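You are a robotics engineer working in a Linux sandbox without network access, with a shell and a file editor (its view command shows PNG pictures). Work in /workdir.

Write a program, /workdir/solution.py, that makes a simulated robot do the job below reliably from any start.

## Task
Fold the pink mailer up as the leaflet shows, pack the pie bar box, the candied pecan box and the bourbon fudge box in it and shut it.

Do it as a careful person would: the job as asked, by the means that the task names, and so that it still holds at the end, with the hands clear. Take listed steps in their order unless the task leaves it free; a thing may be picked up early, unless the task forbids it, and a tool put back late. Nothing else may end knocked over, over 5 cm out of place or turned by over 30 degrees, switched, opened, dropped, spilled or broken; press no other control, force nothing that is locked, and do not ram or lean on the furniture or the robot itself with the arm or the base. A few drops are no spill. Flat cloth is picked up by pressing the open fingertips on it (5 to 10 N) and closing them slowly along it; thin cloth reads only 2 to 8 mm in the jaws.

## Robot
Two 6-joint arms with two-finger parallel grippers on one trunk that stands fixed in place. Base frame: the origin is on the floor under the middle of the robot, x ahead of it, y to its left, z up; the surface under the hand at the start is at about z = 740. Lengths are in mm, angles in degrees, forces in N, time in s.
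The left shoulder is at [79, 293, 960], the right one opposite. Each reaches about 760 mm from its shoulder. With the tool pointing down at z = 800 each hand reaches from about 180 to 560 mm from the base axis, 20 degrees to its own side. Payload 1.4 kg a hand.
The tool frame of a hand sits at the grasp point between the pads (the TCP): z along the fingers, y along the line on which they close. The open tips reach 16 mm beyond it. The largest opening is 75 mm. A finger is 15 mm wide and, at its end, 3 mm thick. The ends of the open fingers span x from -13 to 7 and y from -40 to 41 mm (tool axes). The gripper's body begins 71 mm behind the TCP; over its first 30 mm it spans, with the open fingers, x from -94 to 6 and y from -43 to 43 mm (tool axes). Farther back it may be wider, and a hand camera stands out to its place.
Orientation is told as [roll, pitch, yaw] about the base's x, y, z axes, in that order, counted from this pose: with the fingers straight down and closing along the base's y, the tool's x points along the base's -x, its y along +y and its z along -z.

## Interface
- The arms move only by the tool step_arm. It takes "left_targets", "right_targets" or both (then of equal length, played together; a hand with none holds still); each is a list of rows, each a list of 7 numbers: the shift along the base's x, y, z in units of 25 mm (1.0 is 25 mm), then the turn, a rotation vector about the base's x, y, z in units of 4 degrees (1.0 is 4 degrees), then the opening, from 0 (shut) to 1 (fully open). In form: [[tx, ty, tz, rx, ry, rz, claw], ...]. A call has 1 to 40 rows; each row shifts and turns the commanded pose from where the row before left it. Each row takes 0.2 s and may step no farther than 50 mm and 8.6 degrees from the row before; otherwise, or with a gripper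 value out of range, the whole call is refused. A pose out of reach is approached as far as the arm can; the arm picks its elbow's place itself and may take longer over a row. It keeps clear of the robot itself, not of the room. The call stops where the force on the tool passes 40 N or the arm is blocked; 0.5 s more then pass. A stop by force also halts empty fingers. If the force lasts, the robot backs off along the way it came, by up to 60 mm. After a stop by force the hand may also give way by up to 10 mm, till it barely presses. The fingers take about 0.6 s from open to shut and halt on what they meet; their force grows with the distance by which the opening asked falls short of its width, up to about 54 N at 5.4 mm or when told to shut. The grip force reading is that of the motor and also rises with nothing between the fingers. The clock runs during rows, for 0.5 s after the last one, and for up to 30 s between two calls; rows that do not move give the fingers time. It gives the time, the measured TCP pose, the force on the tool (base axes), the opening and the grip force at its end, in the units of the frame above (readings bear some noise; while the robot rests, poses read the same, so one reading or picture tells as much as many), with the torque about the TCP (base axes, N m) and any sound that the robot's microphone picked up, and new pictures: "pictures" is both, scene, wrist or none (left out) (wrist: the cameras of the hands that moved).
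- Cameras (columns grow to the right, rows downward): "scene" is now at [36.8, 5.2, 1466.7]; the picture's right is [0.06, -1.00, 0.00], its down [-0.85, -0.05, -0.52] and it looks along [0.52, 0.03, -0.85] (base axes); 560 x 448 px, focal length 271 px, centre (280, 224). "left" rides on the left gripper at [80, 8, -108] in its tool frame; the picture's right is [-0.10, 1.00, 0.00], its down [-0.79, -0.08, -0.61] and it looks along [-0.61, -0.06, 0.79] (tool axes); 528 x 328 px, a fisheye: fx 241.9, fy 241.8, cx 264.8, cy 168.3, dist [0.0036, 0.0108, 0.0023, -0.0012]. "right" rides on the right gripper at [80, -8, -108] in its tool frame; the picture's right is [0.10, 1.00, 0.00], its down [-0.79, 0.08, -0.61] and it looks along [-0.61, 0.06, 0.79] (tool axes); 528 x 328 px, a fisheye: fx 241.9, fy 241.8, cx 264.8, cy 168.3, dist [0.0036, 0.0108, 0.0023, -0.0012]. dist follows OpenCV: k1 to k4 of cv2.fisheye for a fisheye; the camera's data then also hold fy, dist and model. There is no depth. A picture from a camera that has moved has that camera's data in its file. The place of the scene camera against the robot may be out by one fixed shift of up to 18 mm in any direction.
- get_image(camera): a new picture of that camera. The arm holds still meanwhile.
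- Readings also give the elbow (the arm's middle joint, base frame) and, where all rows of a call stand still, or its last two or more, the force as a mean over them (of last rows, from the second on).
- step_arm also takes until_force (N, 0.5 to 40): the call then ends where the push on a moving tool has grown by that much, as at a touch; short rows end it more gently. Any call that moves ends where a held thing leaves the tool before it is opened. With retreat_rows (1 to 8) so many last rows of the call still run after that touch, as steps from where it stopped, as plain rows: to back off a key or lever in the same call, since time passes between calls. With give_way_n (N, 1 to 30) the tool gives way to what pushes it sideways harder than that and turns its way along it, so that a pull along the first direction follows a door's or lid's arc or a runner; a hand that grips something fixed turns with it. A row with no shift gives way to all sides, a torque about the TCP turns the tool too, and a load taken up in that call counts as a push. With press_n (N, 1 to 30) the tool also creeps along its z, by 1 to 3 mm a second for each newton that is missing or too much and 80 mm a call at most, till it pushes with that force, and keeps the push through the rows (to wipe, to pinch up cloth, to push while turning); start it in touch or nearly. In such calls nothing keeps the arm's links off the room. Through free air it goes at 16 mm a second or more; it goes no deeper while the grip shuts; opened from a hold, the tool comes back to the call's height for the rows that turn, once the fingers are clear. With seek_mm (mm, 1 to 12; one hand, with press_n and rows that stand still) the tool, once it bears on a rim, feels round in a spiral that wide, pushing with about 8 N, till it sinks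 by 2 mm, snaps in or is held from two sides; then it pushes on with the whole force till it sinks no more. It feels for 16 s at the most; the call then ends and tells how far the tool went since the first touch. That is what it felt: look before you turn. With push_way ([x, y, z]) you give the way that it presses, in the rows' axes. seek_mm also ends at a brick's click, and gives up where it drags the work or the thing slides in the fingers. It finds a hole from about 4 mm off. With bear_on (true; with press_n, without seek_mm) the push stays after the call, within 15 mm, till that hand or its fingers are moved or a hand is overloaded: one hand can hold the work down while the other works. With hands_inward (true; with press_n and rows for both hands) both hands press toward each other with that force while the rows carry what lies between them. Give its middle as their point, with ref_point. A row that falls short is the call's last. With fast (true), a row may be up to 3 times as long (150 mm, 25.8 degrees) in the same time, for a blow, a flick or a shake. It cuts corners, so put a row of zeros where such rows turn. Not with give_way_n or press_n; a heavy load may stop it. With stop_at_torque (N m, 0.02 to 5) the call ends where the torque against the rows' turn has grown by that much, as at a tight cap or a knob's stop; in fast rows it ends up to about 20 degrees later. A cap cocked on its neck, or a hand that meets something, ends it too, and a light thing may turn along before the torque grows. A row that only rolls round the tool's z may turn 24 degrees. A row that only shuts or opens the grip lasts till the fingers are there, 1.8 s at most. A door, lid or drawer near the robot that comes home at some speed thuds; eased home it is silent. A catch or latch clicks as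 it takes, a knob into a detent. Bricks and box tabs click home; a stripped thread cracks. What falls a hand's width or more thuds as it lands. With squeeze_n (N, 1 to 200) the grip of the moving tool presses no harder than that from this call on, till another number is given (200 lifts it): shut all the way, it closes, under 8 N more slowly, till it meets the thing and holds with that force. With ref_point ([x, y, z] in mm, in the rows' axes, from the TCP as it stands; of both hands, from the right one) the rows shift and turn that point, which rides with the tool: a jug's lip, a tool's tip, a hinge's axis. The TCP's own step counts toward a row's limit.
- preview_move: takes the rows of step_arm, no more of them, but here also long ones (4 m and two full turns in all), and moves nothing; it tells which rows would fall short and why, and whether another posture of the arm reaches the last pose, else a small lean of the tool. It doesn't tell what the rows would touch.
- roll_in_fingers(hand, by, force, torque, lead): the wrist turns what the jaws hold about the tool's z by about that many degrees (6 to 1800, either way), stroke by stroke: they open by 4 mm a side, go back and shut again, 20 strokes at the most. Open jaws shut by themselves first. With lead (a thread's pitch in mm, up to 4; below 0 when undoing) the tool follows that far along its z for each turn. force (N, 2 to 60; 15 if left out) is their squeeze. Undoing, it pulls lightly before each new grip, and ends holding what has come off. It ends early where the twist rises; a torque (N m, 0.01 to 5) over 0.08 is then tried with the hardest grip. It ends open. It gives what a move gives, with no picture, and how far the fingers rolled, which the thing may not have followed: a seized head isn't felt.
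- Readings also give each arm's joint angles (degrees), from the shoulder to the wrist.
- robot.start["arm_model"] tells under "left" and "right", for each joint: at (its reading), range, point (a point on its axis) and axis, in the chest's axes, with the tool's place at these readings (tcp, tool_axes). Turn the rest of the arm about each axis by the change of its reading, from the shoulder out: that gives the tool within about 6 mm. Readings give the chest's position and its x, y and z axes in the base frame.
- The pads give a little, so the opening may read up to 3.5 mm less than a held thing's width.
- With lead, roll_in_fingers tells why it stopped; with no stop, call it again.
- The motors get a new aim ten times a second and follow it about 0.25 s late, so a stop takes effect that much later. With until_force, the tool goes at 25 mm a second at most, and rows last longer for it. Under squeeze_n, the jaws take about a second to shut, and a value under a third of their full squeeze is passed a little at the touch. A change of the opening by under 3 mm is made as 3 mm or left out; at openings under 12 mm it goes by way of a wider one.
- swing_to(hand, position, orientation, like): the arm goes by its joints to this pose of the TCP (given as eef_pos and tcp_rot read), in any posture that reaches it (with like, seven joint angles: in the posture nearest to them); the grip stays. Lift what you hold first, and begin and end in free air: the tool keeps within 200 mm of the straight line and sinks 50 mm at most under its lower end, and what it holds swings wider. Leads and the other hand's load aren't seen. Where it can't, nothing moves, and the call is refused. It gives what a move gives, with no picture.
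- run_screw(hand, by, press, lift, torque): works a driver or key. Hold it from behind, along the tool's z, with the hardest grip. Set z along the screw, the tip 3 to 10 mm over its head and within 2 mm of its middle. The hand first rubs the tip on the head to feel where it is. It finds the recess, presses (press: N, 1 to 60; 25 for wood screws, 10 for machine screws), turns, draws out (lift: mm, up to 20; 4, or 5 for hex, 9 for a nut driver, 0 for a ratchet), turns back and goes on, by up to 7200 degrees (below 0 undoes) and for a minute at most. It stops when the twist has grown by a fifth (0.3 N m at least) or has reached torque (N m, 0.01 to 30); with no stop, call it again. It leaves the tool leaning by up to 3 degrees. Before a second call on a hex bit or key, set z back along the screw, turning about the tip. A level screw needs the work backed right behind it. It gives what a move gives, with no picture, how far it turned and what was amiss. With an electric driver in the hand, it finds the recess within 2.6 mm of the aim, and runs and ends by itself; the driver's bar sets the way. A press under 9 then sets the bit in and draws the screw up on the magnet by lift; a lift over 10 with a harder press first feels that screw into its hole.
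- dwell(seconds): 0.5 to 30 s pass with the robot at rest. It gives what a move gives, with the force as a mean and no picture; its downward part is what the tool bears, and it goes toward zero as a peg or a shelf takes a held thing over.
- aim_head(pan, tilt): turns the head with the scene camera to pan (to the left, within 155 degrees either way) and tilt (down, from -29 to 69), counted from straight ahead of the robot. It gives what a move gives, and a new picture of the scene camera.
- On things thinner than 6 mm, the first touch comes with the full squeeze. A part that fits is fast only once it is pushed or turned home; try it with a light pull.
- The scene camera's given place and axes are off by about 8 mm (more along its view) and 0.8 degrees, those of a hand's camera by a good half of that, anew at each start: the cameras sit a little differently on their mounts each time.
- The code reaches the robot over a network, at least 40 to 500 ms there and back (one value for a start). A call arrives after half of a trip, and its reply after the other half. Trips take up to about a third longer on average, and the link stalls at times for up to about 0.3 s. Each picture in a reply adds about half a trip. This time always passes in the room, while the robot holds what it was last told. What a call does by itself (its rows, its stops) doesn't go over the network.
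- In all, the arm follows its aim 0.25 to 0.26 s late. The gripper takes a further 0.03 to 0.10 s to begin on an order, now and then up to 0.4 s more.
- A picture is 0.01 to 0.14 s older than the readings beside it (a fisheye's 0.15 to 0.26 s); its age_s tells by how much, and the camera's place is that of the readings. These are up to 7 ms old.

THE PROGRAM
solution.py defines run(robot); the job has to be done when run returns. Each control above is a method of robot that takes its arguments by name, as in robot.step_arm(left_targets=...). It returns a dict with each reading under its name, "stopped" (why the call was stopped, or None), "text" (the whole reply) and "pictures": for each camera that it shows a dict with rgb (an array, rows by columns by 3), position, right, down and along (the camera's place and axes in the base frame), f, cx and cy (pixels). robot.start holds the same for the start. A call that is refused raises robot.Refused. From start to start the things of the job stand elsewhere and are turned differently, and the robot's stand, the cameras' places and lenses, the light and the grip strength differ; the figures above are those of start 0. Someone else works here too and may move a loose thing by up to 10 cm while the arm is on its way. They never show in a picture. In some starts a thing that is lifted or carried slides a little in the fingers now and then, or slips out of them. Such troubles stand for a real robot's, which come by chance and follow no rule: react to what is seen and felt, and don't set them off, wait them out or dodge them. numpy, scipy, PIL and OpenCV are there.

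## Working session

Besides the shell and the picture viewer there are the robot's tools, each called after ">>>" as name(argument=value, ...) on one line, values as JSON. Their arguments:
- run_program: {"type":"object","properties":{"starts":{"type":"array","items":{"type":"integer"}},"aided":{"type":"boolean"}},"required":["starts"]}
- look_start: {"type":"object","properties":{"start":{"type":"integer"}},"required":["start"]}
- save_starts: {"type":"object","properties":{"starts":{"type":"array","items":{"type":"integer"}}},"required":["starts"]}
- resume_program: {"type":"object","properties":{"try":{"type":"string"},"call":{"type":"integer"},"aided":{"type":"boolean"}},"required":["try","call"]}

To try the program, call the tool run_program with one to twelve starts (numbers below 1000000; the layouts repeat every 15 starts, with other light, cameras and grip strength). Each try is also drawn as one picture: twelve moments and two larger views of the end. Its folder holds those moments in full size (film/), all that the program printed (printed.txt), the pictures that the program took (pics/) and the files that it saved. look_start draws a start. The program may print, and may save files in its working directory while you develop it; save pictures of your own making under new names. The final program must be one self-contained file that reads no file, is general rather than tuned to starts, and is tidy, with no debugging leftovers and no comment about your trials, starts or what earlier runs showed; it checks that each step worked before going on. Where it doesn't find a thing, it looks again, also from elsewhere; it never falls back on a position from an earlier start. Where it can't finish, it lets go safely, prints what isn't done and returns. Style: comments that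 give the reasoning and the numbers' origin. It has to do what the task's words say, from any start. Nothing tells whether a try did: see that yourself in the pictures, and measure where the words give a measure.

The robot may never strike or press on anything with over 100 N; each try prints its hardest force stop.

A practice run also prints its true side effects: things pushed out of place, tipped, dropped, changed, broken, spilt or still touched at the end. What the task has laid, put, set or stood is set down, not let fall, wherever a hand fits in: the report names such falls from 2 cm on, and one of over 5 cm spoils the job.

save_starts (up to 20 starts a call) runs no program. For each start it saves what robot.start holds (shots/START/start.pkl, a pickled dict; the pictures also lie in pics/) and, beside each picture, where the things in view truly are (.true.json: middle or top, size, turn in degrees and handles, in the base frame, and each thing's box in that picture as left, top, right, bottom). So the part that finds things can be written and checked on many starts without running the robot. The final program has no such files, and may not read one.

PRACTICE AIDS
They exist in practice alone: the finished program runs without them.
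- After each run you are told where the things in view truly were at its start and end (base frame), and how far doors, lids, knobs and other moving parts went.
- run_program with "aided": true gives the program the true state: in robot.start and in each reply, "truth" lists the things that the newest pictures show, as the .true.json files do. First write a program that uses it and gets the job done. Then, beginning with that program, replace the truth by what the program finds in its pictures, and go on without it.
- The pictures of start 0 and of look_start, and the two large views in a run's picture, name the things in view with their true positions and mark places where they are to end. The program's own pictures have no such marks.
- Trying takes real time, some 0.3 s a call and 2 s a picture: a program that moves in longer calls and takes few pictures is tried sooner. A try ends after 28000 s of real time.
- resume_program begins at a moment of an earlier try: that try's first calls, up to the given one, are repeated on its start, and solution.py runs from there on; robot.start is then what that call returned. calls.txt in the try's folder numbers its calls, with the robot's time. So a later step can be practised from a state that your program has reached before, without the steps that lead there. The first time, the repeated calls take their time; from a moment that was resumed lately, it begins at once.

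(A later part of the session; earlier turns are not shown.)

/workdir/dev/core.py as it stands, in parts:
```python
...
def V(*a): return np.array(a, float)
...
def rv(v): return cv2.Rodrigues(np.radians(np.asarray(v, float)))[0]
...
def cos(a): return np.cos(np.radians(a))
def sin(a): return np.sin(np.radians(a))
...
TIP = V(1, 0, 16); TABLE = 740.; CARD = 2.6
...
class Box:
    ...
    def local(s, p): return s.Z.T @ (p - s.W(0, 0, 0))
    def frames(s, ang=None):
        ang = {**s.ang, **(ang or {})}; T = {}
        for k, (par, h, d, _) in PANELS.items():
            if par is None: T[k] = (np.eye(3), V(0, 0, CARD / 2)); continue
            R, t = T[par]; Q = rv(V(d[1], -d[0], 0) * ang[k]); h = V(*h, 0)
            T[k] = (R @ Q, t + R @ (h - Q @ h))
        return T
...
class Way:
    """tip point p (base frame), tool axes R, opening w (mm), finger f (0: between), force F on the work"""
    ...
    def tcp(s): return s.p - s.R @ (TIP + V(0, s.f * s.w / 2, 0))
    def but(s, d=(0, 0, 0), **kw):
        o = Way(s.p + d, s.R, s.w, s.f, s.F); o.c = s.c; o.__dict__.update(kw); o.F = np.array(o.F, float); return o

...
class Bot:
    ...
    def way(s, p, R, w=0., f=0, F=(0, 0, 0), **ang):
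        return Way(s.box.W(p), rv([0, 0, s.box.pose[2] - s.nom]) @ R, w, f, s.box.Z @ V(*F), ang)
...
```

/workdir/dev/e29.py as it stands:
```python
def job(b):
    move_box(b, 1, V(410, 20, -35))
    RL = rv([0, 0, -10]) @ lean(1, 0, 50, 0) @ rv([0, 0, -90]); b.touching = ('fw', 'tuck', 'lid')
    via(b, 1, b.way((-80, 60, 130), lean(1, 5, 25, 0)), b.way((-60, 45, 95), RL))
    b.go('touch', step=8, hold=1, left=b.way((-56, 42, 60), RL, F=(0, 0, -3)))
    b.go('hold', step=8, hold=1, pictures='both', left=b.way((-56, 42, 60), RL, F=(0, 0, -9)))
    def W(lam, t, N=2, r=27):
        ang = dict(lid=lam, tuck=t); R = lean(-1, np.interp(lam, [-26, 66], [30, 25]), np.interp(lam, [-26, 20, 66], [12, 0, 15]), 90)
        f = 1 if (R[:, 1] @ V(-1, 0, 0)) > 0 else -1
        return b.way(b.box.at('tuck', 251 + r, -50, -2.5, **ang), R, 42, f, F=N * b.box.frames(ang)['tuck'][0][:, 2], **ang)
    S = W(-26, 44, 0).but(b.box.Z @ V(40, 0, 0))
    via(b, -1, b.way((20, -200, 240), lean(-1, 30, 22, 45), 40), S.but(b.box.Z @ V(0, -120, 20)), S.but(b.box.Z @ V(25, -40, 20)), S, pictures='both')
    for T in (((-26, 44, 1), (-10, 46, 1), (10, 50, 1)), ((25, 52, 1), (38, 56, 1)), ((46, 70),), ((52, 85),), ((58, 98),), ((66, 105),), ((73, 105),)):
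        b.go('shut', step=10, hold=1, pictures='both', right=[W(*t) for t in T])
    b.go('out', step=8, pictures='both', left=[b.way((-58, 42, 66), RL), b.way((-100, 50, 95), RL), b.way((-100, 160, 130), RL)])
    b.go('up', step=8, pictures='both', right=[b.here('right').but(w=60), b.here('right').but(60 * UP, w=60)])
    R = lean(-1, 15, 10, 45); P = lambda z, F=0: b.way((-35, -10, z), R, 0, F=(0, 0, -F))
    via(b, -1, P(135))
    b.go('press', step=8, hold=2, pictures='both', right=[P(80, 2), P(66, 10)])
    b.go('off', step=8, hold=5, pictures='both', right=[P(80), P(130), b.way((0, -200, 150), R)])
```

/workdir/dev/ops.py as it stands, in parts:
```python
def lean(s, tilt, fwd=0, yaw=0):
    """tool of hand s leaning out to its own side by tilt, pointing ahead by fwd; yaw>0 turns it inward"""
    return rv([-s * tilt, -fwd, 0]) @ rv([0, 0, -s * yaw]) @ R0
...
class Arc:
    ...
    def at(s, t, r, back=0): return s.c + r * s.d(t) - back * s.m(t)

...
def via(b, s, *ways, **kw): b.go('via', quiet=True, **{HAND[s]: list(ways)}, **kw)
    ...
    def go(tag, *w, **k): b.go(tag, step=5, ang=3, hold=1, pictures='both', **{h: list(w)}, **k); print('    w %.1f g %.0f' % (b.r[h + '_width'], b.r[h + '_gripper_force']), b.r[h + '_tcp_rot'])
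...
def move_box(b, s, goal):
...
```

>>> resume_program(try="063_start10", call=193, aided=true)

```text
start 10: the program ran to its end; ended at 543 s after 21 calls; force stops 0; side effects: none; picture: runs/064_start10/film.png
truly, at the start (base frame, mm): pink mailer middle [403.0, 2.0, 741.0], turned -95.0 degrees; pie bar box middle [452.0, 451.0, 750.0], turned -39.0 degrees; pink mailer inside top [407.0, 2.0, 743.0], turned -95.0 degrees; candied pecan box middle [526.0, 282.0, 750.0], turned -170.0 degrees; bourbon fudge box middle [488.0, -385.0, 750.0], turned -78.0 degrees; pink mailer left front ear middle [320.0, 139.0, 741.0], turned to -0.0 degrees (shut 90.0, open 0.0); pink mailer left inner wall middle [421.0, 206.0, 741.0], turned to 0.0 degrees (shut 90.0, open 0.0); pink mailer left wall top middle [418.0, 171.0, 741.0], turned to 0.0 degrees (shut 90.0, open 0.0); pink mailer left outer wall middle [415.0, 137.0, 741.0], turned to 0.0 degrees (shut 90.0, open 0.0); pink mailer right front ear middle [297.0, -117.0, 741.0], turned to -0.0 degrees (shut 90.0, open 0.0); pink mailer front wall middle [308.0, 11.0, 741.0], turned to 0.0 degrees (shut 90.0, open 0.0); pink mailer left back ear middle [508.0, 122.0, 741.0], turned to 0.0 degrees (shut 90.0, open 0.0); pink mailer right outer wall middle [390.0, -132.0, 741.0], turned to 0.0 degrees (shut 90.0, open 0.0); pink mailer right wall top middle [387.0, -167.0, 741.0], turned to 0.0 degrees (shut 90.0, open 0.0); pink mailer right inner wall middle [384.0, -201.0, 741.0], turned to 0.0 degrees (shut 90.0, open 0.0); pink mailer back wall middle [498.0, -7.0, 741.0], turned to -0.0 degrees (shut 90.0, open 0.0)
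truly, at the end (base frame, mm): pink mailer middle [493.0, 24.0, 741.0], turned -114.0 degrees; pie bar box middle [452.0, 451.0, 750.0], turned -39.0 degrees; candied pecan box middle [510.0, 316.0, 750.0], turned 177.0 degrees; bourbon fudge box middle [488.0, -385.0, 750.0], turned -78.0 degrees; pink mailer right lid wing middle [455.0, -58.0, 822.0], turned to 94.9 degrees (shut 90.0, open 0.0); pink mailer right wall top middle [453.0, -68.0, 805.0], turned to 87.7 degrees (shut 90.0, open 0.0); pink mailer tuck flap middle [432.0, 50.0, 872.0], turned to 44.1 degrees (shut 90.0, open 0.0); pink mailer right outer wall middle [452.0, -71.0, 773.0], turned to 89.6 degrees (shut 90.0, open 0.0); pink mailer left lid wing middle [526.0, 105.0, 822.0], turned to 100.7 degrees (shut 90.0, open 0.0); pink mailer left wall top middle [534.0, 115.0, 805.0], turned to 81.8 degrees (shut 90.0, open 0.0); pink mailer front wall middle [435.0, 49.0, 773.0], turned to 90.9 degrees (shut 90.0, open 0.0); pink mailer left outer wall middle [535.0, 118.0, 773.0], turned to 89.6 degrees (shut 90.0, open 0.0); pink mailer left inner wall middle [532.0, 112.0, 774.0], turned to 97.5 degrees (shut 90.0, open 0.0); pink mailer lid middle [504.0, 19.0, 841.0], turned to 53.6 degrees (shut 90.0, open 0.0); pink mailer back wall middle [551.0, -2.0, 773.0], turned to 91.2 degrees (shut 90.0, open 0.0)
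truly, parts that move: pink mailer left front ear turns from 90 (shut) to 0 (open) degrees: -0 at the start, -0 to -0 on the way, -0 at the end; pink mailer left inner wall turns from 90 (shut) to 0 (open) degrees: 0 at the start, 0 to 97.6 on the way, 97.5 at the end; pink mailer left wall top turns from 90 (shut) to 0 (open) degrees: 0 at the start, 0 to 81.8 on the way, 81.8 at the end; pink mailer left outer wall turns from 90 (shut) to 0 (open) degrees: 0 at the start, 0 to 89.6 on the way, 89.6 at the end; pink mailer right front ear turns from 90 (shut) to 0 (open) degrees: -0 at the start, -0 to 89.6 on the way, 89.6 at the end; pink mailer front wall turns from 90 (shut) to 0 (open) degrees: 0 at the start, 0 to 91.2 on the way, 90.9 at the end; pink mailer left back ear turns from 90 (shut) to 0 (open) degrees: 0 at the start, 0 to 0 on the way, 0 at the end; pink mailer right outer wall turns from 90 (shut) to 0 (open) degrees: 0 at the start, 0 to 89.6 on the way, 89.6 at the end
195 pinch l[-63,43,40]F[-1,1,-0] M391,9,3 Lin=98 Lout=90 Ltop=82 Lwing=101 Rin=91 Rout=90 Rtop=88 Rwing=95 bw=90 fw=91 lid=-26
196 move l[-56,46,42]F[1,-1,0] M406,26,-30,t2 Lin=98 Lout=90 Ltop=82 Lwing=101 Rin=91 Rout=90 Rtop=88 Rwing=95 bw=90 fw=91 lid=-26
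199 touch l[-71,39,52]F[-1,0,0] M409,24,-31 Lin=98 Lout=90 Ltop=82 Lwing=101 Rin=92 Rout=90 Rtop=88 Rwing=95 bw=90 fw=91 lid=-25
200 hold l[-82,41,35]F[-1,-0,-0] M409,24,-31 Lin=98 Lout=90 Ltop=82 Lwing=101 Rin=92 Rout=90 Rtop=88 Rwing=95 bw=90 fw=91 lid=-25
202 shut r[61,-50,201]F[4,1,5] M398,33,-34 Lin=98 Ltop=82 Lwing=101 Rin=92 Rout=90 Rtop=88 Rwing=95 bw=91 fw=91 lid=2 tuck=74
203 shut r[-21,-50,161]F[1,1,3] M398,33,-34 Lin=98 Ltop=82 Lwing=101 Rin=92 Rout=90 Rtop=88 Rwing=95 bw=91 fw=91 lid=43 tuck=67
204 shut r[-37,-50,139]F[1,0,3] M401,30,-32 Lin=98 Ltop=82 Lwing=101 Rin=92 Rout=90 Rtop=88 Rwing=95 bw=91 fw=91 lid=55 tuck=67
205 shut r[-45,-51,122]F[1,-0,2] M408,25,-29 Lin=98 Ltop=82 Lwing=101 Rin=92 Rout=90 Rtop=88 Rwing=95 bw=91 fw=91 lid=63 tuck=66
206 shut r[-49,-53,107]F[-0,1,2] M420,21,-25 Lin=98 Ltop=82 Lwing=101 Rin=92 Rout=90 Rtop=88 Rwing=95 bw=91 fw=91 lid=70 tuck=65
207 shut r[-58,-51,91]F[-1,-0,3] M439,19,-18 Lin=98 Ltop=82 Lwing=101 Rin=92 Rout=90 Rtop=88 Rwing=95 bw=91 fw=91 lid=74 tuck=63
208 shut r[-58,-51,78]F[-1,1,3] M460,17,-12 Lin=98 Ltop=82 Lwing=101 Rin=92 Rout=90 Rtop=88 Rwing=95 bw=91 fw=91 lid=82 tuck=57
209 out l[-132,152,129]F[0,-0,-3] M469,8,-19 Lin=98 Lout=90 Ltop=82 Lwing=101 Rout=90 Rtop=88 Rwing=95 bw=91 fw=91 lid=82 tuck=57
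210 up r[-66,-53,132]F[1,-0,-1] M471,7,-18 Lin=98 Lout=90 Ltop=82 Lwing=101 Rout=90 Rtop=88 Rwing=95 bw=91 fw=91 lid=55 tuck=57
212 press r[-47,-24,68]F[-2,-2,22] M494,21,-23 Lin=98 Lout=90 Ltop=82 Lwing=101 Rfe=90 Rout=90 Rtop=88 Rwing=95 bw=91 fw=91 lid=87 tuck=33
214 off r[4,-205,145]F[3,1,0] M493,24,-24 Lin=98 Lout=90 Ltop=82 Lwing=101 Rout=90 Rtop=88 Rwing=95 bw=91 fw=91 lid=54 tuck=44
```

```bash
cd /workdir
python3 - <<'E'
s=open('dev/e29.py').read()
s=s.replace("    move_box(b, 1, V(410, 20, -35))\n","")
s=s.replace("b.way((-60, 45, 95), RL))","b.way((-48, 36, 95), RL), pictures='scene')")
s=s.replace("b.way((-56, 42, 60), RL, F=(0, 0, -3)))","b.way((-51, 35, 60), RL))").replace("b.way((-56, 42, 60), RL, F=(0, 0, -9))","b.way((-51, 35, 62), RL, F=(0, 0, -12))")
s=s.replace("r=27","r=32").replace("R, 42, f","R, 46, f").replace("(-10, 46, 1), (10, 50, 1)), ((25, 52, 1), (38, 56, 1)), ((46, 70),), ((52, 85),), ((58, 98),), ((66, 105),), ((73, 105),)","(-10, 50, 1), (10, 56, 1)), ((25, 62, 1), (36, 70, 1)), ((44, 85),), ((52, 100),), ((60, 108),), ((66, 110),), ((73, 110),)")
a=s.index("    b.go('out'")
s=s[:a]+'''    w = W(73, 110); p = w.tcp() + w.R @ (TIP - V(0, w.f * w.w / 2, 0)); lidf = Way(p, w.R, 75, -w.f)
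    b.go('free', step=8, hold=2, pictures='both', right=lidf)
    b.go('out', step=8, pictures='both', left=[b.way((-51, 35, 63), RL), b.way((-95, 42, 100), RL), b.way((-100, 140, 130), RL)])
    P = lambda z, F=0: Way(b.box.W(b.box.local(p)[0], -45, z), w.R, 75, -w.f, (0, 0, -F))
    b.go('press', step=8, hold=2, pictures='both', right=[P(75, 2), P(66, 8)])
    b.go('off', step=8, hold=5, pictures='both', right=[P(80), P(130), b.way((0, -200, 150), lean(-1, 15, 10, 45))])
'''
open('dev/e29.py','w').write(s)
E
./mk e29 10 64 197
```

```text
  ! 208 shut ARMS body/finger 27@1 /3
  ! 209 free ARMS body/body 27@0; ARMS cam/body 20@1 /4
  ! 210 out l lim2=140 0@9; l lim2=160 -0@8 /22
time 46
```

>>> resume_program(try="064_start10", call=197, aided=true)

```text
start 10: the program ran to its end; ended at 516 s after 8 calls; force stops 1, the hardest at 42 N; side effects: pie box flap is still touched; pie box front is still touched; picture: runs/065_start10/film.png
truly, at the start (base frame, mm): pink mailer middle [403.0, 2.0, 741.0], turned -95.0 degrees; pie bar box middle [452.0, 451.0, 750.0], turned -39.0 degrees; pink mailer inside top [407.0, 2.0, 743.0], turned -95.0 degrees; candied pecan box middle [526.0, 282.0, 750.0], turned -170.0 degrees; bourbon fudge box middle [488.0, -385.0, 750.0], turned -78.0 degrees; pink mailer left front ear middle [320.0, 139.0, 741.0], turned to -0.0 degrees (shut 90.0, open 0.0); pink mailer left inner wall middle [421.0, 206.0, 741.0], turned to 0.0 degrees (shut 90.0, open 0.0); pink mailer left wall top middle [418.0, 171.0, 741.0], turned to 0.0 degrees (shut 90.0, open 0.0); pink mailer left outer wall middle [415.0, 137.0, 741.0], turned to 0.0 degrees (shut 90.0, open 0.0); pink mailer right front ear middle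 [297.0, -117.0, 741.0], turned to -0.0 degrees (shut 90.0, open 0.0); pink mailer front wall middle [308.0, 11.0, 741.0], turned to 0.0 degrees (shut 90.0, open 0.0); pink mailer left back ear middle [508.0, 122.0, 741.0], turned to 0.0 degrees (shut 90.0, open 0.0); pink mailer right outer wall middle [390.0, -132.0, 741.0], turned to 0.0 degrees (shut 90.0, open 0.0); pink mailer right wall top middle [387.0, -167.0, 741.0], turned to 0.0 degrees (shut 90.0, open 0.0); pink mailer right inner wall middle [384.0, -201.0, 741.0], turned to 0.0 degrees (shut 90.0, open 0.0); pink mailer back wall middle [498.0, -7.0, 741.0], turned to -0.0 degrees (shut 90.0, open 0.0)
truly, at the end (base frame, mm): pink mailer middle [414.0, 22.0, 741.0], turned -122.0 degrees; pie bar box middle [452.0, 451.0, 750.0], turned -39.0 degrees; pink mailer inside top [417.0, 20.0, 743.0], turned -122.0 degrees; candied pecan box middle [510.0, 316.0, 750.0], turned 177.0 degrees; bourbon fudge box middle [488.0, -385.0, 750.0], turned -78.0 degrees; pink mailer front wall middle [357.0, 58.0, 773.0], turned to 84.2 degrees (shut 90.0, open 0.0); pink mailer tuck flap middle [356.0, 58.0, 862.0], turned to 30.6 degrees (shut 90.0, open 0.0); pink mailer right lid wing middle [368.0, -56.0, 814.0], turned to 95.1 degrees (shut 90.0, open 0.0); pink mailer left lid wing middle [462.0, 95.0, 814.0], turned to 100.8 degrees (shut 90.0, open 0.0); pink mailer lid middle [426.0, 14.0, 834.0], turned to 67.2 degrees (shut 90.0, open 0.0); pink mailer left wall top middle [467.0, 107.0, 805.0], turned to 81.7 degrees (shut 90.0, open 0.0); pink mailer right wall top middle [360.0, -63.0, 805.0], turned to 81.4 degrees (shut 90.0, open 0.0); pink mailer left inner wall middle [465.0, 104.0, 774.0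], turned to 97.6 degrees (shut 90.0, open 0.0); pink mailer left outer wall middle [468.0, 110.0, 773.0], turned to 89.6 degrees (shut 90.0, open 0.0); pink mailer right front ear middle [328.0, -42.0, 774.0], turned to 89.5 degrees (shut 90.0, open 0.0); pink mailer right inner wall middle [363.0, -60.0, 774.0], turned to 97.9 degrees (shut 90.0, open 0.0)
truly, parts that move: pink mailer left front ear turns from 90 (shut) to 0 (open) degrees: -0 at the start, -0 to -0 on the way, -0 at the end; pink mailer left inner wall turns from 90 (shut) to 0 (open) degrees: 0 at the start, 0 to 97.6 on the way, 97.6 at the end; pink mailer left wall top turns from 90 (shut) to 0 (open) degrees: 0 at the start, 0 to 81.8 on the way, 81.7 at the end; pink mailer left outer wall turns from 90 (shut) to 0 (open) degrees: 0 at the start, 0 to 89.6 on the way, 89.6 at the end; pink mailer right front ear turns from 90 (shut) to 0 (open) degrees: -0 at the start, -0 to 89.5 on the way, 89.5 at the end; pink mailer front wall turns from 90 (shut) to 0 (open) degrees: 0 at the start, 0 to 91.2 on the way, 84.2 at the end; pink mailer left back ear turns from 90 (shut) to 0 (open) degrees: 0 at the start, 0 to 0 on the way, 0 at the end; pink mailer right outer wall turns from 90 (shut) to 0 (open) degrees: 0 at the start, 0 to 89.6 on the way, 89.5 at the end
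199 touch l[-52,33,63]F[-0,0,3] M406,26,-30 Lin=98 Lout=90 Ltop=82 Lwing=101 Rin=91 Rout=90 Rtop=88 Rwing=95 bw=90 fw=91 lid=-25 tuck=44
200 hold l[-56,32,60]F[1,-0,10] M406,26,-30 Lin=98 Lout=90 Ltop=82 Lwing=101 Rin=91 Rout=90 Rtop=88 Rwing=95 bw=90 fw=90 lid=-25
202 shut r[40,-52,199]F[5,2,2] M406,26,-30 Lin=98 Lout=90 Ltop=82 Lwing=101 Rin=91 Rtop=88 Rwing=95 bw=91 fw=90 lid=13 tuck=59
203 shut r[-22,-52,155]F[1,1,3] M406,26,-30 Lin=98 Lout=90 Ltop=82 Lwing=101 Rin=91 Rout=90 Rtop=88 Rwing=95 bw=91 fw=90 lid=47 tuck=62
204 shut r[-27,-52,140]F[-2,-2,18] M406,26,-30 Lin=98 Lout=90 Ltop=82 Lwing=101 Rbe=90 Rin=92 Rout=90 Rtop=88 Rwing=95 fw=88 lid=62 tuck=47
205 shut r[-34,-52,135]F[-2,-0,12] M414,22,-32 Lin=98 Lout=90 Ltop=82 Lwing=101 Rfe=90 Rin=98 Rtop=81 Rwing=95 fw=84 lid=67 tuck=31 stopped in row 3 (right hand): the force on the tool passed its limit at 42 N (the readings are from after the stop); the commande
HALT shut
```

```bash
cd /workdir; ./m.py 065 202r 203r 204r 202s 203s 204s c=3
```

```text
(no output)
```

View /workdir/tmp/a.png

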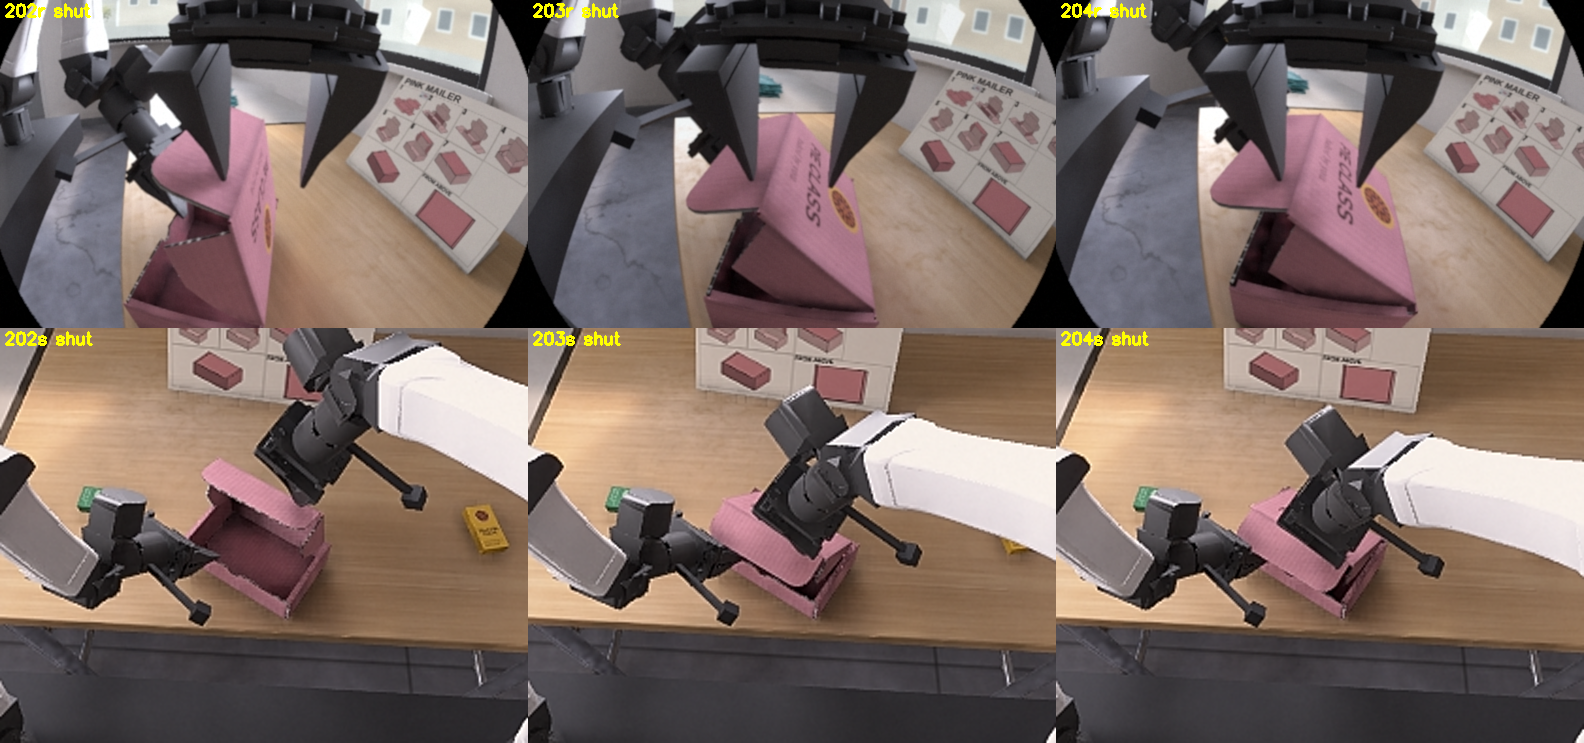

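```bash
cd /workdir
cat > dev/e32.py <<'E'
def straddle(b, lam, t, r=47, Y=28, w=None, N=1.5):
    ang = dict(lid=lam, tuck=t); phi = np.interp(lam, [-27, 20, 66], [-15, -12, 28]); R = rv([0, -phi, 0]) @ lean(1, -8, 0, -90)
    p = b.box.at('tuck', 251 + r, Y, -2.5, **ang); Q, o = b.box.frames(ang)['lid']; n = Q[:, 2]; d = V(cos(phi), 0, sin(phi))
    if w is None: w = np.clip((b.box.at('lid', 200, Y, -2.5, **ang) - p) @ n / (d @ n), 52, 75)
    return b.way(p, R, w, 1 if R[0, 1] < 0 else -1, F=N * b.box.frames(ang)['tuck'][0][:, 2], **ang)
def job(b):
    move_box(b, -1, V(400, 60, -90)); b.touching = ('tuck', 'lid', 'fw', 'bw')
    RB = rv([0, 55, 0]) @ lean(-1, -10, 0, -90)
    via(b, -1, Way((330, -60, 1030), lean(-1, 5, 15, 0)), Way((350, -250, 980), lean(-1, 30, 10)), b.way((170, 28, 50), RB))
    S = straddle(b, -26, 44, w=50, N=0).but(b.box.Z @ V(25, 0, 0))
    via(b, 1, Way((380, 200, 1030), lean(1, 0, 15), 50), S.but(b.box.Z @ V(-20, 0, 35)), S.but(30 * UP), S, pictures='both')
    for T in (((-26, 44), (-10, 47), (0, 54)), ((12, 65), (20, 85)), ((28, 100),)):
        b.go('shut', step=10, hold=1, pictures='both', left=[straddle(b, *t) for t in T])
    via(b, -1, b.way((67, 28, 35), RB))
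    for T in (((40, 106),), ((54, 110),), ((62, 112),), ((69, 112),)):
        b.go('shut', step=10, hold=1, pictures='both', left=[straddle(b, *t) for t in T])
    w = straddle(b, 69, 112)
    b.go('close', step=8, hold=3, pictures='both', left=[w.but(w=45), w.but(w=36)])
    u = -w.R[:, 2]
    b.go('out', step=8, hold=2, pictures='both', left=[w.but(20 * u, w=36), w.but(70 * u, w=60)])
    R = rv([0, -15, 0]) @ lean(1, -8, 0, -90); P = lambda z, F=0: b.way((-35, 10, z), R, 0, F=(0, 0, -F))
    via(b, 1, P(135))
    b.go('press', step=8, hold=2, pictures='both', left=[P(80, 2), P(66, 6)])
    b.go('off', step=8, hold=5, pictures='both', left=[P(80), P(130), b.way((-200, 0, 150), R)], right=b.way((170, 28, 80), RB))
E
./mk e32 10 63 193
```

```text
  ! 196 move ARMS body/wrist 5@23 /25
  ! 197 via ARMS body/wrist 4@2; r REACH -8@5 q=[54. 69. 21. 84. 98. 54.]; r lim2=20 4@5 /6
  ! 199 via r lim5=-120 0@1; r REACH -226@9 q=[   7.   36.  115.   36.   35. -118.] /10
```

```bash
cd /workdir; ls; ls dev; wc -l dev/core.py dev/ops.py
```

```text
dev
m.py
mk
pics
runs
shots
solution.py
st.py
start0
tmp
ana.py
core.py
dry.py
e1.py
e10.py
e11.py
e12.py
e13.py
e14.py
e15.py
e16.py
e17.py
e18.py
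e19.py
e2.py
e20.py
e21.py
e22.py
e23.py
e24.py
e25.py
e26.py
e27.py
e28.py
e29.py
e3.py
e30.py
e31.py
e32.py
e4.py
e5.py
e6.py
e7.py
e8.py
e9.py
kin.py
lib0.py
ops.py
res.py
srch.py
  190 dev/core.py
  302 dev/ops.py
  492 total
```

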